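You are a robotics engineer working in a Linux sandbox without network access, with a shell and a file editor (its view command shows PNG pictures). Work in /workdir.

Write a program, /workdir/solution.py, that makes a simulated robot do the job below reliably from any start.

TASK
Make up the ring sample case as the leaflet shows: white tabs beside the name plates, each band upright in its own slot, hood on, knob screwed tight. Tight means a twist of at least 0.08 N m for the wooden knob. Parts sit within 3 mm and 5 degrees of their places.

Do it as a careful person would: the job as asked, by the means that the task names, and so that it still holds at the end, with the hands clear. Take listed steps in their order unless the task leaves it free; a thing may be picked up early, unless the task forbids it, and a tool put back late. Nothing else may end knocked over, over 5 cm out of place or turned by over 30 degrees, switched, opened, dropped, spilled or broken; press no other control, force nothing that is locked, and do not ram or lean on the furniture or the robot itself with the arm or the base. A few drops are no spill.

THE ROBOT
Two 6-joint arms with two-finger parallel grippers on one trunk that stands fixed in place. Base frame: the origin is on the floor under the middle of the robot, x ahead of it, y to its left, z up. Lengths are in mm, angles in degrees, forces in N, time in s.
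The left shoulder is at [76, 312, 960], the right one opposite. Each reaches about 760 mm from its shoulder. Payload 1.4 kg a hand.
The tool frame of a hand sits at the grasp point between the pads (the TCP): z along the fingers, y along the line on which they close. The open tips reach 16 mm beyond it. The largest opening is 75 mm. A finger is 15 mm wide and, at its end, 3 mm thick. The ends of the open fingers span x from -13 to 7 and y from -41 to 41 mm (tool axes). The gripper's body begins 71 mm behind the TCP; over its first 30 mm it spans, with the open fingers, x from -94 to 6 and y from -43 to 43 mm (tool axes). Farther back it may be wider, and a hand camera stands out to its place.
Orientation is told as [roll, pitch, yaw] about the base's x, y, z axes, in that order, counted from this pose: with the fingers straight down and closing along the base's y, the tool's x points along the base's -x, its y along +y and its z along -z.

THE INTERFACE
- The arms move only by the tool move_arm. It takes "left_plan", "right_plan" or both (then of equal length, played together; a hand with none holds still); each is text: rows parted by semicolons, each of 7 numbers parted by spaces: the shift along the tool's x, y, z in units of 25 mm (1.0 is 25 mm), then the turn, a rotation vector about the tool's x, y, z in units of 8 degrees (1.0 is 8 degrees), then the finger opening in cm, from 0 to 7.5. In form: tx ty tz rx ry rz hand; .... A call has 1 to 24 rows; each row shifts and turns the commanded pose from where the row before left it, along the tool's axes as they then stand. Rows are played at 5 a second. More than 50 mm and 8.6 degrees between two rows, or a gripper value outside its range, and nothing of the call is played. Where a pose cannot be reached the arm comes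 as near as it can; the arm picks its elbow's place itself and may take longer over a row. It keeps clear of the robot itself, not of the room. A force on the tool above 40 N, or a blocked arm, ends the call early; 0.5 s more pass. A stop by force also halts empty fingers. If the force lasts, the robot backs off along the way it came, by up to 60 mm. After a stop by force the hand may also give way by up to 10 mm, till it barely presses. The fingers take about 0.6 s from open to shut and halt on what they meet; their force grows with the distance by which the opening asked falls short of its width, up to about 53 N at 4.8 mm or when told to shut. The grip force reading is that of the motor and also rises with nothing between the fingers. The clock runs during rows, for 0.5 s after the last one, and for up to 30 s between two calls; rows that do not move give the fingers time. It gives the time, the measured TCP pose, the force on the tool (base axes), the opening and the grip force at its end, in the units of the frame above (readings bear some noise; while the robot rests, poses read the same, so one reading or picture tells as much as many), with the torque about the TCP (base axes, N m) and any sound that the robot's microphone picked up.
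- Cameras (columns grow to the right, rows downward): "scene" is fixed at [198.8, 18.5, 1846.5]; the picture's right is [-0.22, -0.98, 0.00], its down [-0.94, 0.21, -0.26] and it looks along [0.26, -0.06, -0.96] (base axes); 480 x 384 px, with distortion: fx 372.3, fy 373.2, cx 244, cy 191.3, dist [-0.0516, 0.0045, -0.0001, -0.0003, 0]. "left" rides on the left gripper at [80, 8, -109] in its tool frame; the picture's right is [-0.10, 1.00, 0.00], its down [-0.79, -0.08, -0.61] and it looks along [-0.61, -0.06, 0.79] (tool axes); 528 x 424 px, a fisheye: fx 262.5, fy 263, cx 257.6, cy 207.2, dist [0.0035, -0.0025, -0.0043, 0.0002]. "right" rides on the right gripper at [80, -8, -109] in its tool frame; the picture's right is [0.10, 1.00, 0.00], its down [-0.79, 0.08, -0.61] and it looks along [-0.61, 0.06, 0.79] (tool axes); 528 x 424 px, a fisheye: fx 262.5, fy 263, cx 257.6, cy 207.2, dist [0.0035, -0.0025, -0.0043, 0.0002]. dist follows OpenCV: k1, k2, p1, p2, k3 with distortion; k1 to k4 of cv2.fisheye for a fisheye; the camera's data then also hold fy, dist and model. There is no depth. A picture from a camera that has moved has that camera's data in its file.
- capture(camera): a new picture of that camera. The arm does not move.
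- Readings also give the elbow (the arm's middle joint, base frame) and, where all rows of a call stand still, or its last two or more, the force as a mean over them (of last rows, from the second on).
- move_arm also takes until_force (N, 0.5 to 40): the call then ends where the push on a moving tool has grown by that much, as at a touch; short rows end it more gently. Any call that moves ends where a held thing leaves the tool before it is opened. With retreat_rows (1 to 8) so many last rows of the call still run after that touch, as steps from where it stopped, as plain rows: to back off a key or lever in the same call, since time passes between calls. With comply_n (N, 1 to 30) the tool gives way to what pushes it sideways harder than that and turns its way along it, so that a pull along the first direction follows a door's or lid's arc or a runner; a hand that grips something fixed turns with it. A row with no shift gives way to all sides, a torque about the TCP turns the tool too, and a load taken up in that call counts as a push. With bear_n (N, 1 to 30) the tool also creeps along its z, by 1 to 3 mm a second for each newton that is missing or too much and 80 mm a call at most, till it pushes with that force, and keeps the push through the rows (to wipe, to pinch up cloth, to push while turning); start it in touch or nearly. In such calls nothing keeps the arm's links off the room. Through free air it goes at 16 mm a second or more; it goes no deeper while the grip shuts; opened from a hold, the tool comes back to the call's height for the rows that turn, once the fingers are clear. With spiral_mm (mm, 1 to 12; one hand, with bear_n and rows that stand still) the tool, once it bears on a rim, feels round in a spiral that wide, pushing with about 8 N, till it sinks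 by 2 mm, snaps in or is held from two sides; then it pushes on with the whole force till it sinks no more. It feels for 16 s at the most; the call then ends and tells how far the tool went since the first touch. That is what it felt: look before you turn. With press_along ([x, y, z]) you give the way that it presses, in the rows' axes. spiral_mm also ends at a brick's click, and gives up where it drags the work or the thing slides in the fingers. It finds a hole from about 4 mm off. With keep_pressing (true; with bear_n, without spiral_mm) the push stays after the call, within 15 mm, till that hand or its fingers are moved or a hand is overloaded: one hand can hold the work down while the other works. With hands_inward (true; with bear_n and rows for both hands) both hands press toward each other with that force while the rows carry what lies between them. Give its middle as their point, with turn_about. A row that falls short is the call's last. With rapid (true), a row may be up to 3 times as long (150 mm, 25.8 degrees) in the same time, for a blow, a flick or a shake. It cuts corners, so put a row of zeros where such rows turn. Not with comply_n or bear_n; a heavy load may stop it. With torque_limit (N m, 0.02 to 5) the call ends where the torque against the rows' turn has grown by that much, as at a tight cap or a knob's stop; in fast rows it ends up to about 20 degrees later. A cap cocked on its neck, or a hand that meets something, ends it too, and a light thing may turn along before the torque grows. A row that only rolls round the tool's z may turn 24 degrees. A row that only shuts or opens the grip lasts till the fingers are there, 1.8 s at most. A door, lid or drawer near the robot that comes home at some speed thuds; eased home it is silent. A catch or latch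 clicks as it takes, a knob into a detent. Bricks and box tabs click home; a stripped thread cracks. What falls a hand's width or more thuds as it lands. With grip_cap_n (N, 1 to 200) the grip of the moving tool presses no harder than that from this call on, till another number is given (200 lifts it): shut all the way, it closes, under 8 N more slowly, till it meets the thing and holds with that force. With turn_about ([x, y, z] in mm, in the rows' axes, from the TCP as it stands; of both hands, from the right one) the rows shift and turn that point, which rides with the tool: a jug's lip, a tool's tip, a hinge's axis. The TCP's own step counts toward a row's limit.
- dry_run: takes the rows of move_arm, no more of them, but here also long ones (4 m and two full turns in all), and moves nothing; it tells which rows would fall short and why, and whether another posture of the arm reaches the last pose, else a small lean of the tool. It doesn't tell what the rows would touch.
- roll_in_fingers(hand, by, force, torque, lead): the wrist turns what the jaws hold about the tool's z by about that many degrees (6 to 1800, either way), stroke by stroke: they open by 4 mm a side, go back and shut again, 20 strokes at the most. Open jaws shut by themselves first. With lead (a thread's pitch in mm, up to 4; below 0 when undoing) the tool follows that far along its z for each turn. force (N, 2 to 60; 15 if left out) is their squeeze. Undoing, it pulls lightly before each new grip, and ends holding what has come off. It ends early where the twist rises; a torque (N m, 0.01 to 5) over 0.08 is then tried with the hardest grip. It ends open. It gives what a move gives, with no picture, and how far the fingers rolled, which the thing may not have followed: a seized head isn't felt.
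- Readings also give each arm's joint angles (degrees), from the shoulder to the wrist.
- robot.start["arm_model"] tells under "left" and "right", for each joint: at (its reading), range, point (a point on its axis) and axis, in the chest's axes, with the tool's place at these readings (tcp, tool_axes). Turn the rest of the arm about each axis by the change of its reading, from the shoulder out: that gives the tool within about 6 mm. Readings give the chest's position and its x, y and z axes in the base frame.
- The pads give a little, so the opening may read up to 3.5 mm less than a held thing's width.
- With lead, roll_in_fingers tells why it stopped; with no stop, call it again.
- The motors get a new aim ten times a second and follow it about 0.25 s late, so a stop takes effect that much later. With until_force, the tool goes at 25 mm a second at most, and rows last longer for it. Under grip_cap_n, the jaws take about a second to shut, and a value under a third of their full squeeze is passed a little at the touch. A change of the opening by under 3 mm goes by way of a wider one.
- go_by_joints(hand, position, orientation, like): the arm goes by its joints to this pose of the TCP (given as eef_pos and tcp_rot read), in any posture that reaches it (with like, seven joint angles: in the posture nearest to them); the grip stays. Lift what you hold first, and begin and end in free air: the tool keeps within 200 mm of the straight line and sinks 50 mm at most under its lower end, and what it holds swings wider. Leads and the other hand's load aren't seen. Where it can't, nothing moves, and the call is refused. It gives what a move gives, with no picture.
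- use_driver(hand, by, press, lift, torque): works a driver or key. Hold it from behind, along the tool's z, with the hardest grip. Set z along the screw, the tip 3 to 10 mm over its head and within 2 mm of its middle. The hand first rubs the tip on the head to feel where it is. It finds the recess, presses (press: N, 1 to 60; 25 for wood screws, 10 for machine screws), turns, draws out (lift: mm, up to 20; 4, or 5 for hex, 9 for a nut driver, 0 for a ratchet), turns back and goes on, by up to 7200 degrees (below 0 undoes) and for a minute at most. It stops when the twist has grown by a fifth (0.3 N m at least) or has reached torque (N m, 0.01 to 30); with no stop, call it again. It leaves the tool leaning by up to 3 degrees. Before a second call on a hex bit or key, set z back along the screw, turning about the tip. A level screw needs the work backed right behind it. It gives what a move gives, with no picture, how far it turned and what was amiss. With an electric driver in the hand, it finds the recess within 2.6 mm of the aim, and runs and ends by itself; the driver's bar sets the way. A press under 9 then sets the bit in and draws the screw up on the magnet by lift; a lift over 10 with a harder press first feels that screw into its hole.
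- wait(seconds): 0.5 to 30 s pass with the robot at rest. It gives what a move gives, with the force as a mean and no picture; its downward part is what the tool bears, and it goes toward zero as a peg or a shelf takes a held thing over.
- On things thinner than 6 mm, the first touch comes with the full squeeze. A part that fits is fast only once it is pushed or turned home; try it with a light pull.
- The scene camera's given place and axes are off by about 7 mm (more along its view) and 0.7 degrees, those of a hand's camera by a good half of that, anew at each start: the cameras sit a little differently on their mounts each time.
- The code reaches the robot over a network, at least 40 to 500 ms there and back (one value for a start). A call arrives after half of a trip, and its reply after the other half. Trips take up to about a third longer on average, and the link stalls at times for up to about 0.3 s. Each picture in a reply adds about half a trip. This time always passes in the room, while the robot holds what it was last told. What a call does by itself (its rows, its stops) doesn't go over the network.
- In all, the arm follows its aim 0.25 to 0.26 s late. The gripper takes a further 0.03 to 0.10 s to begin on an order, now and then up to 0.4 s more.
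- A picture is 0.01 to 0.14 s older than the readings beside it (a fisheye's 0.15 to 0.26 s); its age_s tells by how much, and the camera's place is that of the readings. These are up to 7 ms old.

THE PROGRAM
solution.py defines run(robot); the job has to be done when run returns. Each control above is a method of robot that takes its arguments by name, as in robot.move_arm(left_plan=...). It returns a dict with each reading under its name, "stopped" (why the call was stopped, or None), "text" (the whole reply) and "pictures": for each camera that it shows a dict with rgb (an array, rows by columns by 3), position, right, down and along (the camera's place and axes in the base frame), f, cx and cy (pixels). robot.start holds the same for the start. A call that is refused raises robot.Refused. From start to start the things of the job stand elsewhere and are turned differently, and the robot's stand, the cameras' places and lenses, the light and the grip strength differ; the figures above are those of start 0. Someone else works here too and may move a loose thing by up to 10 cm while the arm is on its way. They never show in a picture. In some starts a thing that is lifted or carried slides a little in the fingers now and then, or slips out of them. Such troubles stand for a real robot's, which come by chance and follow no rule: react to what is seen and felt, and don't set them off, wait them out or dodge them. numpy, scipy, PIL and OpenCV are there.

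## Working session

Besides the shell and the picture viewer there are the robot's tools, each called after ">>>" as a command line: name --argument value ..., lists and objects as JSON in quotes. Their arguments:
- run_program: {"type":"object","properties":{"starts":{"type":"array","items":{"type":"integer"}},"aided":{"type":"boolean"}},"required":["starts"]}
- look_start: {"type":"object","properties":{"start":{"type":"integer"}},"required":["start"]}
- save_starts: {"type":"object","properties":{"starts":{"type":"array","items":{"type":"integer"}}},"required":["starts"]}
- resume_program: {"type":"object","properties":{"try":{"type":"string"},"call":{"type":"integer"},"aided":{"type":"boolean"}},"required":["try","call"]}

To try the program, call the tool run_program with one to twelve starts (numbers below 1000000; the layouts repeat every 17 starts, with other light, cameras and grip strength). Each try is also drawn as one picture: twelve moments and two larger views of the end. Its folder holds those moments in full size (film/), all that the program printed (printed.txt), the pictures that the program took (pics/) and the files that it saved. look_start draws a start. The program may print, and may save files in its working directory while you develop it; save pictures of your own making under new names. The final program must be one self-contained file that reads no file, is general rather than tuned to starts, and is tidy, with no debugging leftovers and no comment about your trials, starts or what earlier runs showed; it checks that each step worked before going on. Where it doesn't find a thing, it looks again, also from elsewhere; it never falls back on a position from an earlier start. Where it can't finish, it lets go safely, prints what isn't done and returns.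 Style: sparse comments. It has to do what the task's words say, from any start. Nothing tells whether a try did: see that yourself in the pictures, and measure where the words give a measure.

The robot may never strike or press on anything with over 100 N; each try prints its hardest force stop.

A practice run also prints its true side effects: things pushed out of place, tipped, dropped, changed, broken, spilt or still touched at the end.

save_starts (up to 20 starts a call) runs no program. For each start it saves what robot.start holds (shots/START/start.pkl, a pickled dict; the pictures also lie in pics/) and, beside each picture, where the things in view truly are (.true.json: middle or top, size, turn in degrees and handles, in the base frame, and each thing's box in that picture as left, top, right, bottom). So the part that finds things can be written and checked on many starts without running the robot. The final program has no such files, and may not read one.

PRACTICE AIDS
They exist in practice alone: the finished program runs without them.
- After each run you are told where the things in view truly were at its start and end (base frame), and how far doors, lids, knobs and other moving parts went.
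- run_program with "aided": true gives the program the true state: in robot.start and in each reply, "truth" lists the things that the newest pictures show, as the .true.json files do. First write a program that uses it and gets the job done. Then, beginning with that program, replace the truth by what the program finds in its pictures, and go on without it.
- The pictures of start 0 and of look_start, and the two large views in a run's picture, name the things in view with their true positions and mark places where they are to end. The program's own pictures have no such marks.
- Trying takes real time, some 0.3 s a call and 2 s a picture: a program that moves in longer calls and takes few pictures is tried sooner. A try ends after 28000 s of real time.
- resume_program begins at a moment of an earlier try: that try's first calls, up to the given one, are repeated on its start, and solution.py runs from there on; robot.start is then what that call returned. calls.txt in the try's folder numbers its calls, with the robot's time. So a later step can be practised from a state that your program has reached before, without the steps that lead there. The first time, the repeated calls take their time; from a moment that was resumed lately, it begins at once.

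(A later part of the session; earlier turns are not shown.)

```bash
cd /workdir; cat src/world.py src/parts.py; cat dev/spy.py; cat dev/build.sh; cat dev/rp.py; cat dev/sum.sh; cat dev/lg.sh
```

```text
# ------------------------------------------------------------- world model

def adjoint(T):
    """Turns a small twist in the frame T into one in the base frame."""
    R = T[:3, :3]
    return np.block([[R, np.radians(np.cross(T[:3, 3], R.T).T)], [np.zeros((3, 3)), R]])


def planar(shift, turn):
    return np.array([shift, shift, 0, 0, 0, turn], float)


class Body:
    """A thing whose pose is estimated relative to what carries it: the table, another body or a hand."""

    def __init__(self, world, name, shape):
        self.world, self.name, self.shape = world, name, shape
        self.block = world.add(np.zeros(6))
        self.parent = self.rest = self.last = None
        world.bodies.append(self)

    def put(self, parent, rest, sigma):
        self.parent, self.rest = parent, rest
        self.world.fade(self.block, 0, sigma)

    def forget(self):
        self.last = self.pose if self.known else self.last
        self.parent = self.rest = None

    def loosen(self, sigma):
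        self.world.P[self.block, self.block] += np.diag(np.square(sigma))

    @property
    def known(self):
        return self.rest is not None and (self.parent is None or self.parent.known)

    @property
    def carriers(self):
        """The body itself and the bodies under it, down to the one on the table."""
        return [self] + (self.parent.carriers if isinstance(self.parent, Body) else [])

    @property
    def load(self):
        """The body itself and all that it carries, each with its pose in the body's frame."""
        return [(self, np.eye(4))] + [(rider, other.local @ T) for other in self.world.bodies if other.parent is self
                                      for rider, T in other.load]

    @property
    def local(self):
        return self.rest @ twist(self.world.x[self.block])

    @property
    def pose(self):
        return self.parent.pose @ self.local if self.parent else self.local

    @property
    def middle(self):
        return apply(self.pose, self.shape.middle)

    def sensitivity(self):
        S = self.parent.sensitivity() if self.parent else np.zeros((6, len(self.world.x)))
        S[:, self.block] = adjoint(self.pose)
        return S


class World:
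    """A Kalman filter over the arms' calibration and the poses of all things, fed by edges in pictures."""

    def __init__(self):
        self.x, self.P = np.zeros(0), np.zeros((0, 0))
        self.bodies = []

    def add(self, sigma):
        block = slice(len(self.x), len(self.x) + len(sigma))
        self.x, self.P = np.pad(self.x, (0, len(sigma))), np.pad(self.P, (0, len(sigma)))
        self.fade(block, 0, sigma)
        return block

    def fade(self, block, keep, sigma):
        self.x[block] *= keep
        self.P.T[:, block] *= keep
        self.P[:, block] *= keep
        self.P[block, block] += np.diag((1 - np.square(keep)) * np.square(sigma))

    def scene(self, camera, without=()):
        return [(body.shape, inv(camera) @ body.pose) for body in self.bodies if body.known and body not in without]

    def _solve(self, prior, H, g):
        P = np.linalg.solve(np.eye(len(prior)) + self.P @ H, self.P)
        self.x = prior + P @ (g + H @ (self.x - prior))
        return (P + P.T) / 2

    def _offset(self, arm, body):
        """The gradient of the body's twist in the camera's frame."""
        return adjoint(inv(arm.camera)) @ (body.sensitivity() - arm.sensitivity())

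    def spread(self, arm, body):
        """The angle, in radians, by which the body's outline may be off as the camera sees it."""
        G, middle = self._offset(arm, body), apply(inv(arm.camera), body.middle)
        swing = np.cross(middle, G[:3].T + np.radians(np.cross(G[3:].T, middle))).T / (middle @ middle)
        G = np.vstack([swing, np.radians(G[3:]) * 0.7 * body.shape.radius / np.linalg.norm(middle)])
        return np.sqrt(np.linalg.eigvalsh(G @ self.P @ G.T)[-1])

    def sighted(self, arm, body, T):
        """Take in that the body appears at T; false if the uncertainty is too small to explain that."""
        point = apply(T, body.shape.middle)
        ray, S = point - arm.camera[:3, 3], body.sensitivity() - arm.sensitivity()
        shift = S[:3] + np.radians(np.cross(S[3:].T, point)).T
        G = np.vstack([shift[:2] - np.outer(ray[:2] / ray[2], shift[2]), S[5]])
        miss = np.append((point - body.middle)[:2], rotvec(T[:3, :3] @ body.pose[:3, :3].T)[2])
        weight = np.linalg.inv(G @ self.P @ G.T + np.diag([16, 16, 25]))
        if miss @ weight @ miss > 14:
            return False
        gain = self.P @ G.T @ weight
        self.x, self.P = self.x + gain @ miss, self.P - gain @ G @ self.P
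        return True

    def tie(self, arm, body):
        """Let a body that was placed by an arm's pictures share that arm's errors."""
        A = np.eye(len(self.x))
        A[body.block] += np.linalg.solve(adjoint(body.pose), arm.sensitivity())
        self.P = A @ self.P @ A.T

    def save(self):
        return self.x.copy(), self.P.copy(), [(body.parent, body.rest) for body in self.bodies]

    def restore(self, saved):
        self.x, self.P = saved[0].copy(), saved[1].copy()
        for body, place in zip(self.bodies, saved[2]):
            body.parent, body.rest = place

    def fit(self, arm, picture, bodies):
        """Bring the bodies' edges onto the picture's; tells for each how well it fits, if enough of it shows."""
        prior = self.x.copy()
        widest = {body: np.clip(2.5 * picture.focal[0] * self.spread(arm, body) + 3, 5, 22) for body in bodies}
        for share in (1, 0.55, 0.3, 0) if max(widest.values()) > 10 else (1, 0.5, 0):
            camera = arm.camera
            scene = self.scene(camera)
            reach = {body: max(3, round(share * widest[body])) for body in bodies}
            matches = {body: [Matches(picture, solid, inv(camera) @ body.pose, scene, reach[body])
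                              for solid in body.shape.solids] for body in bodies}
            offsets = {body: self._offset(arm, body) for body in bodies}
            for tightness in (0.8, 0.55, 0.4, 0.3):
                H, g, camera = np.zeros_like(self.P), np.zeros_like(self.x), arm.camera
                for body in bodies:
                    T, G, scale = inv(camera) @ body.pose, offsets[body], tightness * reach[body]
                    for match in matches[body]:
                        miss, weight, P, J = match.residuals(T, scale)
                        J = np.hstack([J, np.radians(np.cross(P, J))])
                        weighted = J.T * weight / (match.variance * max(1, scale))
                        H += G.T @ (weighted @ J) @ G
                        g += G.T @ (weighted @ miss)
                covariance = self._solve(prior, H, g)
        self.P = covariance
        return {body: self._agreement(matches[body], inv(arm.camera) @ body.pose) for body in bodies
                if sum(len(match.points) for match in matches[body]) > 5 + 0.3 * body.shape.radius}

    @staticmethod
    def _agreement(matches, T):
        """The share of edge points that found their edge, along the direction in which it is least."""
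        found, sought = 1.2 * np.eye(2), 2 * np.eye(2)
        for match in matches:
            _, weight, _, J = match.residuals(T, 1.5)
            J = J[:, :2] / np.linalg.norm(J[:, :2], axis=1, keepdims=True)
            found += J.T * weight @ J
            sought += J.T * match.trust @ J
        return np.linalg.eigvals(np.linalg.solve(sought, found)).real.min()


# ------------------------------------------------------------------- parts
# A part's frame has z up as the part stands in the case, and y across its thin side.
# The case's x runs from the plate slots along the pockets.

ROWS = {"white": 47.5, "yellow": 0.0, "rose": -47.5}
VELVET = {"white": "green", "yellow": "red", "rose": "blue"}
BAND_WIDTH = {"wide": 8.0, "medium": 5.5, "narrow": 3.0}
BAND_SLOT = {"wide": 40.0, "medium": 0.0, "narrow": -40.0}
POCKET_X, PLATE_X, FLOOR, DECK, COLLAR, THREAD = 19.3, -65.55, 12.0, 20.0, 48.5, 6.0
RACK_SLOTS = [(x, y) for x in (-58, 0, 58) for y in (-42, 0, 42)]
STRIP_SLOTS = (-48, 0, 48)

CASE = Shape(Block((-90, -75, FLOOR), (90, 75, DECK), "deck",
                   [(POCKET_X - 61.2, POCKET_X + 61.2, y - 16, y + 16, FLOOR, "walnut", "deck") for y in ROWS.values()]
                   + [(PLATE_X - 15.7, PLATE_X + 15.7, y - 2.6, y + 2.6, FLOOR, "slot", "slot") for y in ROWS.values()]),
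             Block((-100, -86, 0), (100, 86, FLOOR), "walnut"))
RACK = Shape(Block((-82, -56, 0), (82, 56, 14), "rack"))
STRIP = Shape(Block((-72, -16, 0), (72, 16, 14), "strip"))
HOOD = Shape(Block((-93, -78, 0), (93, 78, 45.3), "glass"), Round([(10, 46.5), (10, COLLAR)], "brass"),
             Round([(3, COLLAR), (3, 57)], "brass"))
KNOB = Shape(Round([(8, 8), (13, 11.5), (13, 21.3), (12.2, 23), (10.3, 24)], "knob"), Round([(7.8, 0), (7.8, 8)], "knob"))


def bar_shape(colour):
    slots = [(BAND_SLOT[size] - width / 2 - 0.5, BAND_SLOT[size] + width / 2 + 0.5, -11.2, 11.2, 10, "hollow", "hollow")
             for size, width in BAND_WIDTH.items()]
    return Shape(Block((-60, -15, 0), (60, 15, 20), colour, [(-58.3, -47.8, -11.3, 11.3, 19.99, "tab", "tab")] + slots))


def plate_shape(metal):
    return Shape(Block((-15, -2, 0), (15, 2, 28), metal))


def band_shape(metal, width):
    return Shape(Round([(9.8, -width / 2), (10.5, -width / 5), (10.5, width / 5), (9.8, width / 2)], metal, rx(90)), bore=8.6)


Grip = namedtuple("Grip", "tool width margin cost edgewise")


class Kind:
    """How one kind of part is handled.

    twins: the turns that leave the part as it is; rim: how deep it enters its seat; lean: the tilt that it
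    bears on the way in; force: the squeeze.
    """

    def __init__(self, grips, twins, rim, lean, force):
        self.grips, self.twins = grips, np.array([pose(R=R) for R in twins])
        self.tools, self.widths, _, self.costs, self.edgewise = (np.array(column) for column in zip(*grips))
        self.rim, self.lean, self.force = rim, lean, force


def grips(point, beyond, width, frames, pitches, cost=0.0):
    """Grips whose tips pass the point by about `beyond`, closing along the y of one of the frames."""
    return [Grip(pose(point, frame @ ry(pitch) @ DOWN) @ pose([-0.5, 0, beyond - short - TIP]), width, 24, cost + short, False)
            for frame in frames for pitch in pitches for short in (0, 2, 4)]


def shallow_grips(point, depth, width, frames, pitches, cost=0.0, margin=24, edgewise=False):
    """Grips whose tips dip by `depth` below the point, down the z of a frame, with the part that dips centred on it."""
    outline = np.vstack([np.linspace(a, b, 30) for a, b in zip(PAD_OUTLINE, PAD_OUTLINE[1:])])
    result = []
    for pitch in pitches:
        x, _, z = ry(pitch) @ DOWN @ outline.T
        dipped = x[z < z.min() + depth]
        tool = pose([-(dipped.min() + dipped.max()) / 2, 0, -z.min() - depth], ry(pitch) @ DOWN)
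        result += [Grip(pose(point, frame) @ tool, width, margin, cost, edgewise) for frame in frames]
    return result


def edgewise_grips(point, width, thickness, frames):
    """Grips from edge to edge, for the part standing and for it lying flat. The pitches span a quarter turn, to stand it up."""
    return [grip for stance, depth in ((rx(0), 2), (rx(90), thickness / 2))
            for grip in shallow_grips(point, depth, width, [stance @ R for R in frames], range(-53, 38, 10), 90, 20, True)]


ACROSS, LENGTHWISE, PITCHES = (rz(0), rz(180)), (rz(90), rz(270)), range(-50, 41, 5)
BAR_KIND = Kind([grip for x in (-40, -20, 0, 20, 40) for grip in grips([x, 0, 10], 0, 30, ACROSS, PITCHES, x * x / 150)]
                + shallow_grips([52.25, 0, 20], 7, 15.5, LENGTHWISE, PITCHES, 120, 5.5), [rz(0)], 8, 4, 25)
PLATE_KIND = Kind(grips([0, 0, 14], 1, 4, [rz(0)], PITCHES) + edgewise_grips([0, 0, 15], 30, 4, LENGTHWISE), ACROSS, 8, 10, 20)
HOOD_KIND = Kind(shallow_grips([0, 0, COLLAR + 5], 4.3, 6, [rz(a) for a in range(0, 360, 15)], range(-40, 21, 5)), ACROSS, 8, 2, 200)
KNOB_KIND = Kind(grips([0, 0, 16.5], 8, 26, [rz(0)], range(-180, 180, 5)), [rz(a) for a in range(0, 360, 10)], 2.5, 2, 14)


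def band_kind(width):
    return Kind(grips([0, 0, 0], 0.5, width, [rz(0)], [0]) + edgewise_grips([0, 0, 0], 21, width, [rz(90)]),
                [frame @ ry(a) for frame in ACROSS for a in range(0, 360, 6)], 9.5, 13, 15)

# ---- dev instrumentation
import pickle, contextlib, time, sys, types, traceback
np.set_printoptions(precision=1, suppress=True, linewidth=200)
def _overlay(W,a,p,bodies,sc=2):
    im=np.clip(cv2.resize(p.rgb,None,fx=sc,fy=sc,interpolation=cv2.INTER_CUBIC),0,255);cam=a.camera;S=W.scene(cam)
    for b in bodies:
        if not b.known: continue
        for so in b.shape.solids:
            T=inv(cam)@b.pose;m=Matches(p,so,T,S,3);r,w,P,J=m.residuals(T,1.2)
            for x,ww in zip(p.project(P),w/m.trust): cv2.circle(im,(int((x[0]+.5)*sc),int((x[1]+.5)*sc)),1,(0,255,255) if ww>.3 else (255,0,0),-1)
    return im
class _Spy:
    def __init__(s,r): s.r=r;s.start=r.start;s.n=RESUME[1] if RESUME else 0;s.Refused=r.Refused
    def __getattr__(s,k):
        def f(**kw):
            try: o=getattr(s.r,k)(**kw);s.n+=1
            except s.Refused as e: print('   # REFUSED',s.n,k,str(e)[:150]);raise
            ex=[l[:150] for l in o['text'].split('\n') if not l.startswith(('left_','right_','chest','time','head pan','left joints','right joints'))]
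            if k!='capture' and ex: print('   #',s.n,k,ex)
            return o
        return f
_S={}
def _short(b): return ''.join(w[0] for w in b.name.split()[:-1] if w!='gold')+b.name.split()[-1]
def _wrap(cls,name,post=None,pre=None):
    f=getattr(cls,name)
    def g(s,*a,**k):
        c=pre(s,*a,**k) if pre else None
        r=f(s,*a,**k)
        if post: post(s,r,c,*a,**k)
        return r
    setattr(cls,name,g)
def _fit(s,r,c,*a): _S['v']=r
def _rel(b,tag):
    if hasattr(b,'seat') and b.known and b.holder.known:
        m=min((np.append(D[:3,3],rotvec(D[:3,:3])) for D in inv(b.holder.pose@b.seat)@b.pose@b.kind.twins),key=np.linalg.norm)
        if np.linalg.norm(m[:3])<30: print('     '+tag,m)
def _prelook(s,arm,*focus):
    _S.pop('v',0);W=s.world
    A={k:v for k,v in arm.__dict__.items() if k in ('side','mount','gain','q','lag','gap','aim','opening')}
    pickle.dump(dict(arm=A,x=W.x,P=W.P.astype(np.float32),bare=s.bare,bodies=[(getattr(b.parent,'name',getattr(b.parent,'side',None)),b.rest) for b in W.bodies],held=arm.held and arm.held.name,focus=[b.name for b in focus]),open('l%04d.pkl'%(_S['r'].n+1),'wb'))
    return arm.pose
def _look(s,r,c,arm,*focus):
    v=_S.get('v',{});n=_S['r'].n
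    print(' look',n,arm.side[0],'corr',difference(arm.pose,c)[:3],' '.join('%s:%.2f'%(_short(b),x) for b,x in v.items()),*(['held',s.world.x[arm.held.block],'gap',arm.gap] if arm.held else []))
    if focus: _rel(focus[-1],'rel')
    cv2.imwrite('o%04d.jpg'%n,_overlay(s.world,arm,r[0],set(v)|set(focus))[:,:,::-1].astype(np.uint8),[1,80])
def _ck(job,part,tag="====="):
    for o in [job]+job.arms: o.robot=None
    pickle.dump(job,open('ck%d.pkl'%_S['r'].n,'wb'))
    for o in [job]+job.arms: o.robot=_S['r']
    print(tag,part.name,'call',_S['r'].n,'t %.0f'%max(a.reply['time'] for a in job.arms),'cpu %.0f'%time.process_time())
_wrap(Bench,'fit',_fit)
_wrap(Bench,'look',_look,_prelook)
_wrap(Arm,'glide',lambda s,r,c,*a,**k:s.held and 'push' in k and _rel(s.held,'enc1'),lambda s,*a,**k:s.held and k.get('push')==1.5 and _rel(s.held,'enc0'))
_wrap(Job,'tighten',None,lambda s:_ck(s,s.bench.case))
_wrap(Bench,'seek',lambda s,r,c,arm,p,b,*a,**k:r and print('   seek',b.name,c,'->',b.middle[:2]),lambda s,arm,p,b,*a,**k:b.known and b.middle[:2])
_wrap(Arm,'settle',lambda s,r,c,T,*a,**k:(_S['r'].n-c[0]>3 or not r) and print('   settle',r,_S['r'].n-c[0],c[1],'->',difference(s.within_reach(T),s.pose)),lambda s,T,*a,**k:(_S['r'].n,difference(s.within_reach(T),s.pose)))
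_wrap(Arm,'fingers',lambda s,r,c,o,**k:o==0 and print('   grip',s.gap,s.reply[s.side+'_finger_force'],'q',s.q))
_wrap(Job,'install',None,_ck)
_wrap(Job,'stroke',lambda s,r,c,arm,*a:print('   stroke %.0f'%r,arm.reply[arm.side+'_moment']))
_wrap(Job,'twist_felt',lambda s,r,c,arm:print('   felt %.3f'%r))
_wrap(Store,'assign',lambda s,r,c:s.looks.any() and print('   assign',[(_short(p),*map(int,p.rest[:2,3])) for p in s.parts if p.parent is s.body]))
def _pickup(s,r,c):
    if not r[1]: return
    arm,g,direct=r;T=s.part.pose@g.tool
    print('  plan',arm.side,'w',g.width,'direct' if direct else 'DETOUR','at',s.part.middle,'rpy',to_rpy(T[:3,:3]),'lean %.1f'%arm.solve(T)[1],'room %.1f'%s.room.clearance(T,g.width+8),'cpu %.0f'%(time.process_time()-c))
_wrap(Route,'pickup',_pickup,lambda s:time.process_time())
_wrap(Route,'stop',lambda s,r,c,arm:print('  stop',r[:3,3],'up',r[2,:3],'rpy',to_rpy((r@inv(s.part.local))[:3,:3])))
_bp=best_pose
def best_pose(clues,*a):
    r=_bp(clues,*a);print('   pose',len(clues),apply(r[0],clues[0].shape.middle),'up',r[0][2,:3],'clarity %.2f'%r[1],'SEAT'*int(r[2]));return r
_wrap(Job,'recover',None,lambda s,p:_ck(s,p,'  -- recover'))
_wrap(Job,'inspect',None,lambda s:print('===== inspect'))
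_M=[]
def _mv(kind): return lambda s,r,c,x,*a,**k:_M.append(dict(kind=kind,n=_S['r'].n,side=s.side,q0=c[0],l0=c[1],a0=c[2],st=c[3],x=np.array(x),q=s.q,l=s.links,a=s.aim,held=s.held and s.held.name,k=k,raw=[s.reply[s.side+x] for x in ('_joint angles','_eef_pos','_tcp_rot')],F=s.reply[s.side+'_contact_force'],M=s.reply[s.side+'_moment']))
for _k in ('nudge','drive'): _wrap(Arm,_k,_mv(_k),lambda s,*a,**k:(s.q,s.links,s.aim,s.stiction.copy()))
_wrap(Arm,'resync',lambda s,r,c:np.abs(s.q-c).max()>1 and print('   resync moved',s.q-c),lambda s:s.q)
_wrap(Route,'slide',lambda s,r,c,arm:print('  slide',r[0] is not None and to_rpy(r[0][:3,:3]),r[1]))
def _tb(name):
    f=getattr(Job,name)
    def g(s):
        try: f(s)
        except Exception: print(traceback.format_exc());raise
    setattr(Job,name,g)
_tb('survey');_tb('work')
_run=run
def run(robot):
    m=sys.modules[World.__module__]=types.ModuleType('m');m.__dict__.update(globals())
    _S['r']=r=_Spy(robot)
    with contextlib.redirect_stdout(open('out.txt','w',buffering=1)):
        try:
            if RESUME:
                job=pickle.load(open('/workdir/runs/%s/ck%d.pkl'%RESUME,'rb'))
                for o in [job]+job.arms: o.robot=r
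                job.work();job.withdraw()
            else: _run(r)
        except Exception: print(traceback.format_exc())
        pickle.dump(_M,open('moves.pkl','wb'))
        print('END',r.n,'cpu %.0f'%time.process_time())
# usage: build.sh [final | try call]
cd /workdir
(for f in $(cat dev/order); do cat src/$f.py; done
if [ "$1" != final ]; then echo; if [ -n "$1" ]; then echo "RESUME=('$1',$2)"; else echo "RESUME=None"; fi; cat dev/spy.py; [ -n "$3" ] && cat dev/$3; fi) > solution.py
python -m pyflakes solution.py 2>/dev/null | head; python -c "import solution"
from lib import *
import glob,json,time,sys
np.set_printoptions(precision=1, suppress=True, linewidth=200)
def rawpic(run,n):
    d='/workdir/runs/'+run
    caps=[int(l.split()[0]) for l in open(d+'/calls.txt') if l.split()[-1]=='capture']
    fs=sorted([f for f in glob.glob(d+'/pics/*.png')],key=lambda f:int(os.path.basename(f).split('_')[0]))
    f=fs[len(fs)-len(caps)+caps.index(n)] if len(fs)>=len(caps)-caps.index(n) else None
    j=json.load(open(f[:-4]+'.json'));j['rgb']=cv2.imread(f)[:,:,::-1].copy();return j
def old(run,n):
    l=pickle.load(open('/workdir/runs/%s/l%04d.pkl'%(run,n),'rb'))
    p=Picture(rawpic(run,n));p.gap=l['gap'];mask_gripper(p,l['mount']);p.rgb=p.rgb*l['gain'].astype(np.float32)
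    return l,p
class Stub:
    known=True;held=None
    def __init__(s,W,l,p):
        s.world=W;s.mount=l['mount'];s.T=l['camera']@inv(s.mount);s.b=W.add([2,2,2,.6,.6,.6]);s.p=p;s.gap=l['gap']
    pose=property(lambda s:s.T@twist(s.world.x[s.b]))
    camera=property(lambda s:s.pose@s.mount)
    def sensitivity(s):
        S=np.zeros((6,len(s.world.x)));S[:,s.b]=adjoint(s.pose);return S
    def capture(s): return s.p
    def prepare(s,p): return p
def oldstate(run,n):
    l,p=old(run,n);b=Bench();a=Stub(b.world,l,p)
    for x in b.world.bodies:
        if x.name not in l['poses']: continue
        T=l['poses'][x.name]
        if x.name==l['held']: x.put(a,inv(a.pose)@T,[1,.3,1,1,1,1]);a.held=x
        elif isinstance(x,Part) and x.holder.known and np.linalg.norm((x.holder.pose@x.seat-T)[:3,3])<8: x.put(x.holder,inv(x.holder.pose)@T,[.2]*6)
        else: x.put(None,T,planar(1,.5))
    return b,a,p
def overlay(W,a,p,bodies,sc=2):
    im=np.clip(cv2.resize(p.rgb,None,fx=sc,fy=sc,interpolation=cv2.INTER_CUBIC),0,255);cam=a.camera;S=W.scene(cam)
    for b in bodies:
        for so in b.shape.solids:
            T=inv(cam)@b.pose;m=Matches(p,so,T,S,3);r,w,P,J=m.residuals(T,1.2)
            for x,ww in zip(p.project(P),w/m.trust): cv2.circle(im,(int((x[0]+.5)*sc),int((x[1]+.5)*sc)),1,(0,255,255) if ww>.3 else (255,0,0),-1)
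    return im
class Replay(Arm):
    def read(s,r): s.q=np.zeros(6)
class _R: start=None
def state(run,n):
    l=pickle.load(open('/workdir/runs/%s/l%04d.pkl'%(run,n),'rb'));b=Bench();W=b.world
    A={h:Replay(_R,W,h) for h in SHOULDER};a=A[l['arm']['side']];a.__dict__.update(l['arm']);N={x.name:x for x in W.bodies}
    W.x,W.P,b.bare=l['x'].copy(),l['P'].astype(float),l['bare']
    for x,(p,r) in zip(W.bodies,l['bodies']): x.parent,x.rest={**N,**A}.get(p),r
    a.held=N.get(l['held']);b.N=N;b.focus=[N[k] for k in l['focus']];b.arms=list(A.values());b.l=l
    def cap(): return Picture(rawpic(run,n),a.gap)
    a.capture=cap;return b,a
def looks(run): return sorted(int(f[-8:-4]) for f in glob.glob('/workdir/runs/%s/l*.pkl'%run))
for d in /workdir/runs/$1_*; do echo "== $(basename $d)"; grep -E "Trying|Stopped|Traceback|Error|END|INJECT|REFUSED|felt 0" $d/out.txt | grep -v slipped | sed 's/ gold//g; s/Trying again: the/-/; s/ out of the fingers//; s/INJECTED DROP of/DROP/' | cut -c1-90 | uniq -c | sed 's/^ *1 //; s/^ *//' | tr '\n' ';' | cut -c1-${2:-900}; echo; done
# usage: lg.sh run from-regex count [width]
awk "/$2/{f=1} f" /workdir/runs/$1/out.txt | grep -v "seek\|resync\|stops so far: [0-9], the hardest at [0-9]* N'\]$" | sed 's/corr \[[^]]*\] //; s/ gold//; s/held \[[^]]*\]//; s/  */ /g; s/\[ /[/g' | awk '/^ look/{s=" L"$2$3; for(i=4;i<=NF;i++) if($i!~/^(rack|strip|[rgb]bar|hood|base):/ || ENVIRON["K"]!="" && $i~ENVIRON["K"]) s=s" "$i; printf "%s",s; next} {print}' | head -$3 | cut -c1-${4:-170}
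```

```bash
cd /workdir; cat src/shapes.py src/arm.py
```

```text
# ------------------------------------------------------- colours and shapes
# Colours hold for pictures that are balanced on the table's colour.

TABLE = 740.0
COLOURS = {"table": (100, 122, 96), "deck": (180, 150, 94), "walnut": (76, 62, 43), "slot": (56, 44, 26),
           "green": (24, 85, 53), "red": (110, 25, 33), "blue": (24, 38, 95), "tab": (205, 205, 182),
           "hollow": (8, 10, 10), "rack": (55, 59, 55), "strip": (128, 99, 58), "rose": (195, 130, 95),
           "yellow": (165, 132, 38), "white": (160, 163, 150), "knob": (80, 63, 45), "brass": (165, 136, 52)}
PAINT = {name: k for k, name in enumerate([*COLOURS, "glass"])}
VEILED = PAINT["glass"]
PALETTE = np.array([*COLOURS.values(), *([66, 77, 71] + 0.385 * np.array(list(COLOURS.values())))])
SHINY = [PAINT[metal] for metal in ("rose", "yellow", "white")]
SIDE_SHADE = 0.55
HAZE, THROUGH_GLASS = np.array([66.0, 74, 68]), 0.12


def tint(rgb):
    return (rgb - rgb.mean(-1, keepdims=True)) / (rgb.sum(-1, keepdims=True) + 20)


class Block:
    """A box with pockets (x0, x1, y0, y1, floor height, floor colour, wall colour) in its top."""

    def __init__(self, lo, hi, colour, pockets=()):
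        self.lo, self.hi = np.array(lo, float), np.array(hi, float)
        self.colour, self.pockets = colour, pockets
        self.vertices = corners(lo, hi)
        self.lattice = np.stack(np.meshgrid(*np.linspace(lo, hi, 6).T), -1).reshape(-1, 3)

        def loop(x0, x1, y0, y1, z):
            c = [(x0, y0, z), (x1, y0, z), (x1, y1, z), (x0, y1, z)]
            return [(c[k], c[(k + 1) % 4]) for k in range(4)]

        top, foot = (loop(lo[0], hi[0], lo[1], hi[1], z) for z in (hi[2], lo[2]))
        rims = [s for pocket in pockets for s in loop(*pocket[:4], hi[2])]
        segments = np.array(top + rims + foot + [(a[0], b[0]) for a, b in zip(top, foot)], float)
        counts = [max(1, round(np.linalg.norm(b - a) ** 0.7 / 1.3) - 1) for a, b in segments]
        t = np.concatenate([(np.arange(n) + 1) / (n + 1) for n in counts])
        index = np.repeat(np.arange(len(segments)), counts)
        tangents = (segments[:, 1] - segments[:, 0])[index]
        self._edges = segments[index, 0] + t[:, None] * tangents, tangents, index

    def edges(self, eye):
        """Points on the edges, their directions and the number of the edge that each lies on."""
        return self._edges

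    def cast(self, origin, rays):
        """Distance, colour index and shading of where each ray meets the block."""
        a, b = (self.lo - origin) / rays, (self.hi - origin) / rays
        enter = np.minimum(a, b)
        distance = enter.max(1)
        distance[(distance > np.maximum(a, b).min(1)) | (distance < 0)] = np.inf
        level = enter.argmax(1) == 2
        paint = np.full(len(rays), PAINT[self.colour])
        on_top = np.flatnonzero(level & np.isfinite(distance) & (rays[:, 2] < 0))
        x, y = (origin[:2] + distance[on_top, None] * rays[on_top, :2]).T
        for x0, x1, y0, y1, floor, floor_colour, wall_colour in self.pockets:
            k = on_top[(x > x0) & (x < x1) & (y > y0) & (y < y1)]
            leave = np.maximum(([x0, y0, floor] - origin) / rays[k], ([x1, y1, self.hi[2]] - origin) / rays[k])
            distance[k], level[k] = leave.min(1), leave.argmin(1) == 2
            paint[k] = np.where(level[k], PAINT[floor_colour], PAINT[wall_colour])
        return distance, paint, np.where(level, 1.0, SIDE_SHADE)


class Round:
    """A convex turned solid, given by (radius, height) pairs."""

    def __init__(self, profile, colour, turned=np.eye(3)):
        angles = np.radians(np.arange(0, 360, 10))
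        self.vertices = np.array([[r * np.cos(a), r * np.sin(a), z] for r, z in profile for a in angles]) @ turned.T
        self.colour, self.lo, self.hi = colour, self.vertices.min(0), self.vertices.max(0)
        self.hull, self.lattice = ConvexHull(self.vertices), self.vertices[::2]
        self.planes = np.unique(self.hull.equations.round(6), axis=0)

    def edges(self, eye):
        front = self.hull.equations @ np.append(eye, 1) > 0
        face, k = np.nonzero(front[:, None] & ~front[self.hull.neighbors])
        a, b = (self.vertices[self.hull.simplices[face, (k + j) % 3]] for j in (1, 2))
        return (a + b) / 2, b - a, (a + b > self.lo + self.hi) @ [1, 2, 4]

    def cast(self, origin, rays):
        rate = rays @ self.planes[:, :3].T
        t = -(self.planes @ np.append(origin, 1)) / rate
        distance = np.where(rate < 0, t, 0).max(1)
        distance[distance > np.where(rate > 0, t, np.inf).min(1)] = np.inf
        return distance, np.full(len(rays), PAINT[self.colour]), np.full(len(rays), 0.85)


class Shape:
    def __init__(self, *solids, bore=0.0):
        self.solids, self.bore = solids, bore
        self.vertices = np.vstack([solid.vertices for solid in solids])
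        self.lo, self.hi = self.vertices.min(0), self.vertices.max(0)
        self.middle, self.radius = (self.lo + self.hi) / 2, np.linalg.norm(self.hi - self.lo) / 2
        self.colour = solids[0].colour
        self.lattice = np.vstack([solid.lattice for solid in solids])


def cast(scene, rays, through_glass=True):
    """Distance, colour index and colour along rays, for (shape, pose in the camera's frame) pairs."""
    distance, pane = np.full((2, len(rays)), np.inf)
    paint, shade = np.zeros(len(rays), int), np.ones(len(rays))
    for shape, T in scene:
        middle = apply(T, shape.middle)
        near = np.flatnonzero(middle @ middle - (rays @ middle) ** 2 < shape.radius ** 2)
        if not len(near):
            continue
        origin, local = inv(T)[:3, 3], rays[near] @ T[:3, :3] + 1e-12
        for solid in shape.solids:
            if solid.colour != "glass":
                d, p, s = solid.cast(origin, local)
                nearer = d < distance[near]
                k = near[nearer]
                distance[k], paint[k], shade[k] = d[nearer], p[nearer], s[nearer]
            elif not through_glass:
                pane[near] = solid.cast(origin, local)[0]
    k = pane < distance
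    distance[k], paint[k], shade[k] = pane[k], paint[k] + VEILED, 1
    return distance, paint, PALETTE[paint] * shade[:, None]


def table_gain(picture, camera):
    """The factors on the picture's channels that give the table its standard colour, if it shows."""
    x, y = np.meshgrid(np.arange(200, 720, 8.0), np.arange(-480, 560, 8.0))
    pixels = picture.project(apply(inv(camera), np.stack([x, y, 0 * x + TABLE], -1).reshape(-1, 3)))
    colours = picture.sample(pixels[picture.sees(pixels)])
    r, g, b = np.log(colours + 1).T
    like = (g - r > 0.04) & (g - r < 0.55) & (g - b > 0.02) & (g - b < 0.6) & (2 * g - r - b > 0.27) & (g > 3.4)
    if like.sum() < 30:
        return None
    colours = colours[like]
    return PALETTE[0] / np.median(colours[colours[:, 1] >= np.percentile(colours[:, 1], 35)], 0)


class Matches:
    """Edge points of one solid with the places where the picture may show each of them."""

    def __init__(self, picture, solid, T, scene, reach):
        points, tangents, segment = solid.edges(inv(T)[:3, 3])
        P = apply(T, points)
        pixels, normals, _ = edge_geometry(picture, P, tangents @ T[:3, :3].T)
        k = np.flatnonzero(picture.sees(pixels + 2 * normals) & picture.sees(pixels - 2 * normals))
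        length = np.linalg.norm(P[k], axis=1)
        k = k[cast(scene, P[k] / length[:, None])[0] > length - 1.0]
        if solid.colour == "glass":
            eye = inv(T)[:3, 3]
            outer = (points[k] < solid.lo + 0.1) & (eye < solid.lo) | (points[k] > solid.hi - 0.1) & (eye > solid.hi)
            k = k[outer.any(1) & (tangents[k, 2] == 0)]
            self.offsets, self.quality = self._brass_lines(*picture.profiles(pixels[k], normals[k], reach + 1))
            self.trust = np.ones(len(k))
        else:
            beside = pixels[k] + np.array([-2.4, -0.4, 0.4, 2.4])[:, None, None] * normals[k]
            _, paint, colour = cast(scene, picture.rays(beside.reshape(-1, 2)))
            paint, colour = paint.reshape(4, len(k)), colour.reshape(4, len(k), 3)
            step = colour[2] - colour[1]
            size = np.linalg.norm(step, axis=1)
            crowding = np.maximum(*(((colour[j + 1] - colour[j]) * step).sum(1) for j in (0, 2)))
            keep = (size > 30) & (crowding < 0.4 * size ** 2)
            k, paint, colour = k[keep], paint[1:3, keep], colour[1:3, keep]
            crease = paint[0] == paint[1]
            plain = crease | (paint == PAINT["hollow"]).any(0)
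            veiled = cast(scene, picture.rays(pixels[k]), through_glass=False)[1] >= VEILED
            self.offsets, self.quality = self._steps(*picture.profiles(pixels[k], normals[k], reach + 1), colour, plain, veiled)
            self.trust = np.where(crease, 0.4, 1.0)
        self.picture, self.points, self.normals, self.pixels = picture, points[k], normals[k], pixels[k]
        self.variance = 0.3 + 0.06 * np.bincount(segment[k])[segment[k]]

    @staticmethod
    def _brass_lines(steps, profile):
        ridge = -4 * ndimage.gaussian_filter1d(profile[..., 0] - profile[..., 2], 1.8, axis=1, order=2, mode="nearest")
        offsets, height = peaks(steps, ridge, 3)
        return offsets, np.clip(height / 6, 0, 1) ** 2

    @staticmethod
    def _steps(steps, profile, colour, plain, veiled):
        """Edges like the expected step; where the tint should change, a shadow's edge does not count."""
        clear_turn = (np.linalg.norm(tint(colour[1]) - tint(colour[0]), axis=1) > 0.05) | (colour == PALETTE[0]).all(2).any(0)
        colour = np.where(veiled[:, None], HAZE + THROUGH_GLASS * colour, colour)
        step, turn = colour[1] - colour[0], tint(colour[1]) - tint(colour[0])
        size, turn_size = np.linalg.norm(step, axis=1)[:, None], np.linalg.norm(turn, axis=1)[:, None]
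        change = slope(profile)
        strength = np.linalg.norm(change, axis=2)
        aligned = np.clip(2.5 * np.einsum("nsc,nc->ns", change, step / size) / (strength + 1e-6) - 0.7, 0, 1)
        tinted = np.einsum("nsc,nc->ns", slope(tint(profile), 2.4), turn / (turn_size ** 2 + 1e-9))
        tinted = np.clip(9 * tinted - 0.35, 0, 1)
        gate = np.where((clear_turn & ~plain)[:, None], tinted * (0.7 + 0.3 * aligned), aligned)
        offsets, height = peaks(steps, strength, 6)
        gate = np.take_along_axis(gate, np.round(2 * (offsets - steps[0])).astype(int), 1)
        return offsets, gate * np.clip(height / (0.08 * size + np.where(veiled, 0.7, 3)[:, None]), 0, 1) ** 2

    def residuals(self, T, scale):
        """Pixel misses, their weights, the points in the camera's frame and the misses' gradients."""
        P = apply(T, self.points)
        across = (self.picture.project(P + 0.05 * np.eye(4, 3)[:, None]) - self.pixels) * self.normals
        across = across.sum(2)
        miss = self.offsets - across[3][:, None]
        weight = self.quality / (1 + (miss / scale) ** 2) ** 2
        best = np.arange(len(P)), weight.argmax(1)
        return miss[best], weight[best] * self.trust, P, (across[:3] - across[3]).T / 0.05


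# -------------------------------------------------------------------- arms

BACKLASH = np.array([0.18, 0.08, 0.02, 0.05, 0.09, 0.06])
SLACK = np.array([0.6, 0.6, 0.6, 0.15, 0.15, 0.1])
WOBBLE = np.array([0.12, 0.06, 0.04, 0.06, 0.06, 0.06])
JOINT_GAIN = np.array([0, 0.011, 0.006, -0.008, -0.005, 0])
MID_POSTURE = np.array([0, 45, 80, 55, 0, 0])
STIFFNESS = np.array([1.4, 1.4, 1.4, 0.175, 0.175, 0.175])
REST_SHARE = np.array([0.6, 0.3, 0.3, 0.4, 0.4, 0.4])
PULSE_SCATTER = np.array([0.15, 0.1, 0.12, 0.08, 0.06, 0.06])
WRIST_DELAY = np.array([0, 0, 0, 0.6, 0.6, 0.6])
JOINT_SETS = np.array([[k >> j & 1 for j in range(6)] for k in range(1, 64)], float)


class Mishap(Exception):
    """A step went wrong in a way that another try may put right."""


class Unable(Exception):
    """The job cannot be finished."""


def jacobian(side, q):
    T, points, axes = chain(side, q)
    return np.vstack([np.radians(np.cross(axes, T[:3, 3] - points).T), axes.T])


def difference(A, B):
    """Shift and turn, in base axes, that lead from B to A."""
    return np.append(A[:3, 3] - B[:3, 3], rotvec(A[:3, :3] @ B[:3, :3].T))


def friction(side, q):
    """The middle and the half width of the band by which a joint's aim may lead without moving it."""
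    T, points, axes = chain(side, q)
    centres = np.vstack([(points[1:4] + points[2:5]) / 2, points[4], apply(T, [-35, 0, -100])])
    weights = np.outer([1.4, 1.0, 0.5, 0.4, 0.7], [0, 0, -9.81e-3])
    load = np.array([np.cross(centres - points[j], weights)[max(j - 1, 0):].sum(0) @ axes[j] for j in range(6)])
    return load * [0, -0.02, -0.055, 0, -0.5, 0], [0.25, 0.1, 0.1, 0.5, 0.6, 0.55] + abs(load) * [0, 0.125, 0.15, 0.6, 0.6, 0]


class Arm:
    """One arm: its readings, the estimate of its true pose, and moves that allow for its joints' friction."""

    known = True

    def __init__(self, robot, world, side):
        self.robot, self.world, self.side = robot, world, side
        self.offsets = world.add([1.5, 0.8, 0.8, 2, 2.5, 2.5])
        self.gains = world.add([0.003, 0.005, 0.005, 0.005, 0.005, 0.001])
        self.base = world.add([3, 3, 2, 0.25, 0.25, 0])
        self.flange = world.add([1.5, 1.5, 1.5, 0.4, 0.4, 0.4])
        self.slack = world.add(SLACK)
        self.wobble = world.add(WOBBLE)
        self.mount = CAMERA_MOUNT[side]
        self.gain = np.ones(3)
        self.q, self.lag, self.stiction = None, np.zeros(6), np.zeros((3, 6))
        self.read(robot.start)
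        self.aim, self.opening = self.q.copy(), 75.0
        self.held, self.held_width = None, 0.0

    def read(self, reply):
        joints = (np.delete(reply[self.side + "_joint angles"], 2) - JOINT_ZERO) * JOINT_SIGN[self.side]
        tool = pose(reply[self.side + "_eef_pos"], from_rpy(reply[self.side + "_tcp_rot"]))
        J = jacobian(self.side, joints)
        noise = np.diag([9, 9, 9, 1.5, 1.5, 1.5])
        q = joints + J.T @ np.linalg.solve(J @ J.T + noise, difference(tool, forward(self.side, joints)))
        if self.q is not None:
            moved, strain = np.abs(q - self.q), q - self.aim
            floating = np.clip(self.lag - (q - self.q), -BACKLASH, BACKLASH) * np.where(moved > 0.1, 0.5, 1)
            self.lag = np.where(np.abs(strain) > 0.07, BACKLASH * np.sign(strain), floating)
            self.world.fade(self.slack, 0.97 * np.exp(-moved.sum() / 60), SLACK)
            self.world.fade(self.wobble, 0.9 * np.exp(-(moved / 0.2) ** 2), WOBBLE)
        self.q, self.reply, self.gap = q, reply, reply[self.side + "_finger_gap"]

    def _frames(self):
        x = self.world.x
        base = pose(SHOULDER[self.side]) @ twist(x[self.base]) @ pose(-SHOULDER[self.side])
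        return base, twist(x[self.flange] + x[self.slack]), x[self.offsets], JOINT_GAIN + x[self.gains]

    def pose_at(self, q):
        base, flange, offsets, gains = self._frames()
        return base @ forward(self.side, q + offsets + gains * (q - MID_POSTURE)) @ flange

    def solve(self, T):
        """Joint vectors of tool poses, and about how many degrees of outward lean each lacks."""
        base, flange, offsets, gains = self._frames()
        q, short = inverse(self.side, inv(base) @ T @ inv(flange))
        q = (q - offsets + gains * MID_POSTURE) / (1 + gains)
        return q, np.maximum(short / 4.4, (q[..., 3] - Q_MAX[3]) / 2)

    def within_reach(self, T, pivot=None):
        """The pose, leaned outward about the pivot or the fingertips as far as the arm's length demands."""
        pivot = apply(T, [0, 0, TIP]) if pivot is None else pivot
        axis, step = np.cross(pivot - SHOULDER[self.side], UP), 8.0
        for _ in range(18 * int(self.solve(T)[1] > 0)):
            leaned = about(pivot, rot(axis, step)) @ T
            if self.solve(leaned)[1] > 0 and leaned[2, 2] < -0.25:
                T = leaned
            else:
                step /= 2
        return T

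    def joints_for(self, T):
        return np.clip(self.solve(self.within_reach(T))[0], Q_MIN, Q_MAX)

    @property
    def links(self):
        return self.q + self.lag + self.world.x[self.wobble]

    @property
    def pose(self):
        return self.pose_at(self.links)

    @property
    def camera(self):
        return self.pose @ self.mount

    def bearing(self, point):
        x, y, _ = point - SHOULDER[self.side]
        return np.degrees(np.arctan2(y, x))

    def sensitivity(self):
        S = np.zeros((6, len(self.world.x)))
        _, points, axes = chain(self.side, self.q + self.world.x[self.offsets])
        S[:, self.offsets] = S[:, self.wobble] = np.vstack([np.radians(np.cross(points, axes).T), axes.T])
        S[:, self.gains] = S[:, self.offsets] * (self.q - MID_POSTURE)
        S[:, self.base] = adjoint(pose(SHOULDER[self.side]))
        S[:, self.flange] = S[:, self.slack] = adjoint(self.pose)
        return S

    def capture(self):
        return Picture(self.robot.capture(camera=self.side)["pictures"][self.side], self.gap)

    def prepare(self, picture):
        mask_gripper(picture, self.mount)
        gain = table_gain(picture, self.camera)
        self.gain = self.gain if gain is None else gain
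        picture.rgb = picture.rgb * self.gain.astype(np.float32)
        return picture

    def rows(self, aims):
        poses = [forward(self.side, aim) for aim in [self.aim] + aims]
        steps = [inv(a) @ b for a, b in zip(poses, poses[1:])]
        rows = [(*step[:3, 3] / 25, *rotvec(step[:3, :3]) / 8, self.opening / 10) for step in steps]
        return {self.side + "_plan": ";".join(" ".join("%.5f" % value for value in row) for row in rows)}

    def clears_body(self, T):
        """Ask the robot whether the hand can come down to a pose without meeting the robot itself."""
        aims = [*np.linspace(self.aim, self.joints_for(shifted(T, [120, 0, 100])), 6)[1:]]
        aims += [self.joints_for(raised(T, height)) for height in (36, 18, 0)]
        text = self.robot.dry_run(**self.rows(aims))["text"]
        return "robot's body" not in text or not any(row in text.split("(")[0] for row in "678")

    def play(self, aims, **options):
        """Send joint aims as rows; false if the robot ended them early."""
        aims = [aim for a, b in zip([self.aim] + aims, aims) for aim in self.between(a, b, 49)]
        for k in range(0, len(aims), 24):
            rows, self.aim = self.rows(aims[k:k + 24]), aims[k:k + 24][-1]
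            self.read(self.robot.move_arm(**rows, **options))
            ended = self.reply["stopped"] or "out of reach" in self.reply["text"] or "bear_n" in options
            if ended:
                self.aim = self.q + friction(self.side, self.q)[0]
                self.resync()
            if self.held and self.gap < 0.4 * self.held_width:
                part, self.held = self.held, None
                part.forget()
                raise Mishap("the %s slipped out of the fingers" % part.name)
            if ended:
                return False
        return True

    def resync(self):
        """Rows are relative and the robot's aim creeps away from ours; this sets it anew."""
        T = forward(self.side, self.aim)
        try:
            self.read(self.robot.go_by_joints(hand=self.side, position=T[:3, 3].tolist(), like=self.reply[self.side + "_joint angles"],
                                              orientation=to_rpy(T[:3, :3]).tolist()))
        except self.robot.Refused:
            pass

    def between(self, start, end, stride=40.0):
        """Joint aims from start to end, at most `stride` mm and a row's turn apart."""
        count = 1
        while True:
            aims = [start + (end - start) * k / count for k in range(count + 1)]
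            poses = [forward(self.side, aim) for aim in aims]
            steps = np.array([difference(a, b) for a, b in zip(poses, poses[1:])])
            worst = max(np.linalg.norm(steps[:, :3], axis=1).max() / stride, np.linalg.norm(steps[:, 3:], axis=1).max() / 8.4)
            if worst <= 1:
                return aims[1:]
            count = max(count + 1, int(count * worst))

    def leading(self, posture, sense, share=1.0):
        """The aim that leads the joints through their backlash and a share of their friction band."""
        middle, band = friction(self.side, posture)
        return posture + middle + sense * (BACKLASH + share * band)

    def drive(self, postures, stride=40.0, push=0.0, **options):
        """Go through the postures, bearing down with `push` N more than the arm's own weight needs."""
        aims, q = [], self.links
        for posture in postures:
            sense = np.clip((posture - q) / 0.08, -1, 1)
            bearing = -push * np.degrees(jacobian(self.side, posture)[2]) / 1000 / STIFFNESS
            start = self.leading(q, sense)
            aims += ([] if aims else [start]) + self.between(start, self.leading(posture, sense) + bearing, stride)
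            q = posture
        aims[1:-1] = [aim + WRIST_DELAY * (following - aim) for aim, following in zip(aims[1:], aims[2:])]
        return self.play(aims + aims[-1:] * 3 + ([] if push else [self.leading(q, sense, REST_SHARE)]), **options)

    def glide(self, target, step=8.0, **options):
        """Go straight to a pose nearby."""
        start, move = self.pose, difference(self.within_reach(target), self.pose)
        count = int(max(np.linalg.norm(move[:3]) / step, np.linalg.norm(move[3:]) / 5)) + 1
        poses = [pose(start[:3, 3] + t * move[:3], from_rotvec(t * move[3:]) @ start[:3, :3])
                 for t in np.arange(1, count + 1) / count]
        return self.drive([self.joints_for(T) for T in poses], **options)

    def rise(self, height):
        target = raised(self.pose, height)
        for _ in range(3):
            self.glide(target)
            if self.pose[2, 3] > target[2, 3] - 6:
                break
            self.resync()

    def pressing(self, force):
        return {"bear_n": force, "press_along": (-self.pose[2, :3]).tolist()}

    def relax(self):
        self.play([self.q + friction(self.side, self.q)[0]])

    def nudge(self, step):
        """Turn joints by fractions of a degree, with one short pulse that just overcomes their friction."""
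        start, band = self.links, friction(self.side, self.q)[1]
        sense = (np.sign(step) * (np.abs(step) > 0.02)).astype(int)
        kick = sense * (0.1 + self.stiction[sense, range(6)]) + step / 0.55
        peak = np.where(sense, self.leading(start, sense, 1.45) + kick, self.aim)
        before, after = (np.where(sense, self.leading(q, sense, REST_SHARE), self.aim) for q in (start, start + step))
        done = self.play([before, peak, after])
        short = sense * (start + step - self.links)
        self.stiction[sense, range(6)] += 0.8 * short + 0.08 * (short > 0.75 * np.abs(step))
        self.stiction = np.clip(self.stiction, -0.6 * band - 0.2, 0.5 * band + 0.3)
        return done

    def settle(self, target, tolerance, tries=8):
        """Trim the tool's pose till its miss, in the target's axes, is within the tolerances."""
        target = self.within_reach(target)
        axes = np.kron(np.eye(2), target[:3, :3].T) / np.array(tolerance, float)[:, None]
        for _ in range(tries):
            miss = axes @ difference(target, self.pose)
            if np.abs(miss).max() < 1:
                return True
            J = (axes @ jacobian(self.side, self.q)) * JOINT_SETS[:, None]
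            effect = np.sum(J ** 2, axis=1)
            H = J.transpose(0, 2, 1) @ J + (0.004 * effect + 0.02)[:, None] * np.eye(6)
            steps = np.linalg.solve(H, (miss @ J)[..., None])[..., 0]
            step = steps[np.argmin(effect @ PULSE_SCATTER ** 2 - np.sum(steps * (miss @ J), axis=1))]
            if not (self.nudge(step) if np.abs(step).max() < 1 else self.drive([self.links + step], stride=10)):
                return False
        return np.abs(axes @ difference(target, self.pose)).max() < 2

    def fingers(self, opening, **options):
        self.opening = opening
        return self.play([self.aim] * 2, **options)
```

```bash
cd /workdir/dev; sh lg.sh 034_start163 '===== rose gold plate' 40 260; grep -n "=====" ../runs/034_start163/out.txt | head -30; grep -n "rose gold plate" -A30 ../runs/034_start163/out.txt | grep held | cut -c1-200 | head -12
```

```text
===== rose plate call 248 t 458 cpu 33
 plan right w 4 direct at [603.8 -269.7 760. ] rpy [-0. -20. 88.2] lean 3.6 room 3.9 cpu 0
 L252r knob:0.85 rplate:0.47 settle True 4 [-6. 0. -8.4 0. 1.5 0.2] -> [0.2 3.2 -0.9 0. -0.2 0.3]
 L259r rplate:0.51 settle False 8 [-3. 1.1 -3.7 0.3 0.9 -0. ] -> [2.8 -0.3 3.9 -0.2 -1.1 -0.1]
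 grip 3.4 22.7 q [1.2 74.4 29.2 70.1 17.4 83.4]
 L273r rplate:0.39 gap 3.4 settle True 6 [-1.1 1.7 -1.5 -0.3 0.1 0.3] -> [0.5 0.4 0.8 0.1 -0.2 -0. ]
 L281r rplate:0.45 gap 3.4 rel [2.1 0.9 9.1 0.3 -0.7 0.1]
 settle True 8 [1.8 0.2 0.8 0.1 -0.7 -0.1] -> [0.1 -0. -0.5 0.2 -0.2 0. ]
 L290r rplate:0.54 gap 3.4 rel [0.9 0. 10.5 0.1 0.1 0.3]
 settle True 8 [0.9 -0.3 -0.5 0.2 0.1 -0.3] -> [0.1 0.1 1.4 0.4 0.2 -0. ]
 enc0 [-0.1 0.3 8.6 0.3 0.3 0. ]
 enc1 [4.5 1.5 0.4 0.2 -0.6 0.2]
 enc1 [4. 1.5 -2.8 0.3 -0.6 0.4]
 L301r gap 3.4 rel [4. 1.1 -2.3 0.3 -0.8 0.4]
 L305r rplate:0.63 rel [-0.2 -0.2 0.6 -0.4 -0.1 1.2]
 L309l L312l L316l assign [('wrband', 58, 0), ('mrband', -58, 42), ('nrband', 0, -42), ('wyband', -58, -42), ('myband', 0, 0), ('nyband', 58, 42), ('wwband', 0, 42), ('mwband', 58, -42), ('nwband', -58, 0)]
===== wide rose band call 316 t 581 cpu 37
 plan left w 8.0 direct at [543.5 206.9 756. ] rpy [0. -6. -85.7] lean -6.6 room 3.1 cpu 0
 L319l wrband:0.36 L322l wrband:0.43 grip 7.4 44.9 q [-13.5 61.6 56.9 56.4 -9.4 -68.8]
 L329l wrband:0.68 gap 7.4 L332l wrband:0.75 gap 7.4 rel [0. -0.4 12.7 0.2 0.9 0.1]
 settle True 8 [0.7 0.1 -1.1 -0.8 0.5 -0.2] -> [-0.2 -0.3 -1.2 -0.8 0.6 0.2]
 enc0 [-0.7 0.3 12.7 0.3 0.9 -0.2]
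 enc1 [0.3 -1.1 4.8 -0.1 -0. -0. ]
 enc1 [0.3 -0.9 2.1 0. -0.1 0.1]
 L343l wrband:0.30 gap 7.4 rel [-0.1 -0.7 2.4 -0.2 -0.3 -0.2]
 L347l wrband:0.73 rel [0.3 -0.7 -0.1 -0.2 -0. -0. ]
===== medium rose band call 347 t 634 cpu 39
 plan left w 5.5 direct at [576. 325.9 756. ] rpy [-0. 0. 94.4] lean -1.8 room 3.5 cpu 0
 L351l mrband:0.70 settle True 5 [2.6 1. 12.7 0.4 -1.2 -0.1] -> [-1.2 -0. -1.6 0. 0.2 0.1]
 L359l mrband:0.58 settle True 8 [3.7 1. 4. 0.4 -1.3 -0. ] -> [1.1 -2.9 2.1 -0. -0.1 0. ]
 grip 5.1 18.9 q [8. 71.7 37.4 67.6 -2.8 88.5]
 L373l mrband:0.65 gap 5.1 L376l mrband:0.79 gap 5.1 rel [-0.2 0.2 12.2 -0.1 0.4 0.4]
 settle True 4 [-0.1 -0. -0.7 -0.4 0. -0.4] -> [-0.2 -0.2 -0.6 -0.4 0. 0. ]
 enc0 [-0.4 0.3 12.1 -0.1 0.4 -0. ]
 enc1 [1.2 -0.8 3.5 -0.2 -0.1 0. ]
 enc1 [0.4 -0.8 1.3 0. 0.1 0. ]
 L383l mrband:0.39 gap 5.1 rel [0. -0.5 1.9 -0.1 0.3 -0.1]
 L387l mrband:0.63 rel [0.6 -0.3 0.3 -0.9 0. -0.8]
===== narrow rose band call 387 t 712 cpu 42
 plan left w 3.0 direct at [498.4 261.5 756. ] rpy [0. -0. -85.8] lean -17.5 room 3.5 cpu 0
17:===== green bar call 43 t 72 cpu 11
33:===== red bar call 80 t 140 cpu 13
56:===== blue bar call 126 t 230 cpu 25
76:===== white gold plate call 162 t 304 cpu 28
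96:===== yellow gold plate call 209 t 388 cpu 31
115:===== rose gold plate call 248 t 458 cpu 33
142:===== wide rose gold band call 316 t 581 cpu 37
158:===== medium rose gold band call 347 t 634 cpu 39
176:===== narrow rose gold band call 387 t 712 cpu 42
192:===== wide yellow gold band call 419 t 766 cpu 44
207:===== medium yellow gold band call 444 t 811 cpu 46
223:===== narrow yellow gold band call 474 t 864 cpu 48
258:===== wide white gold band call 552 t 1019 cpu 52
283:===== medium white gold band call 610 t 1132 cpu 56
301:===== narrow white gold band call 638 t 1182 cpu 57
322:===== inspect
329:===== hood call 687 t 1286 cpu 70
392:===== knob call 817 t 1540 cpu 99
411:===== base call 855 t 1619 cpu 103
122- look 273 r corr [ 0.6 -0.2  0.7] base:0.54 gbar:0.65 rbar:0.72 bbar:0.70 rplate:0.39 held [-0.9 -0.3  1.5  0.  -1.9  0.2] gap 3.4
124- look 281 r corr [-1.1  0.1 -1.1] base:0.52 gbar:0.60 rbar:0.64 bbar:0.63 rplate:0.45 held [-0.7 -0.3  1.5  0.  -2.2  0.1] gap 3.4
127- look 290 r corr [-0.5  0.2 -0.1] base:0.55 gbar:0.59 rbar:0.65 bbar:0.63 rplate:0.54 held [-0.8 -0.5  1.6 -0.1 -1.8  0.3] gap 3.4
133- look 301 r corr [0.1 0.3 0.4] base:0.43 gbar:0.57 rbar:0.61 bbar:0.58 held [-0.8 -0.5  1.6 -0.2 -2.   0.3] gap 3.4
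```

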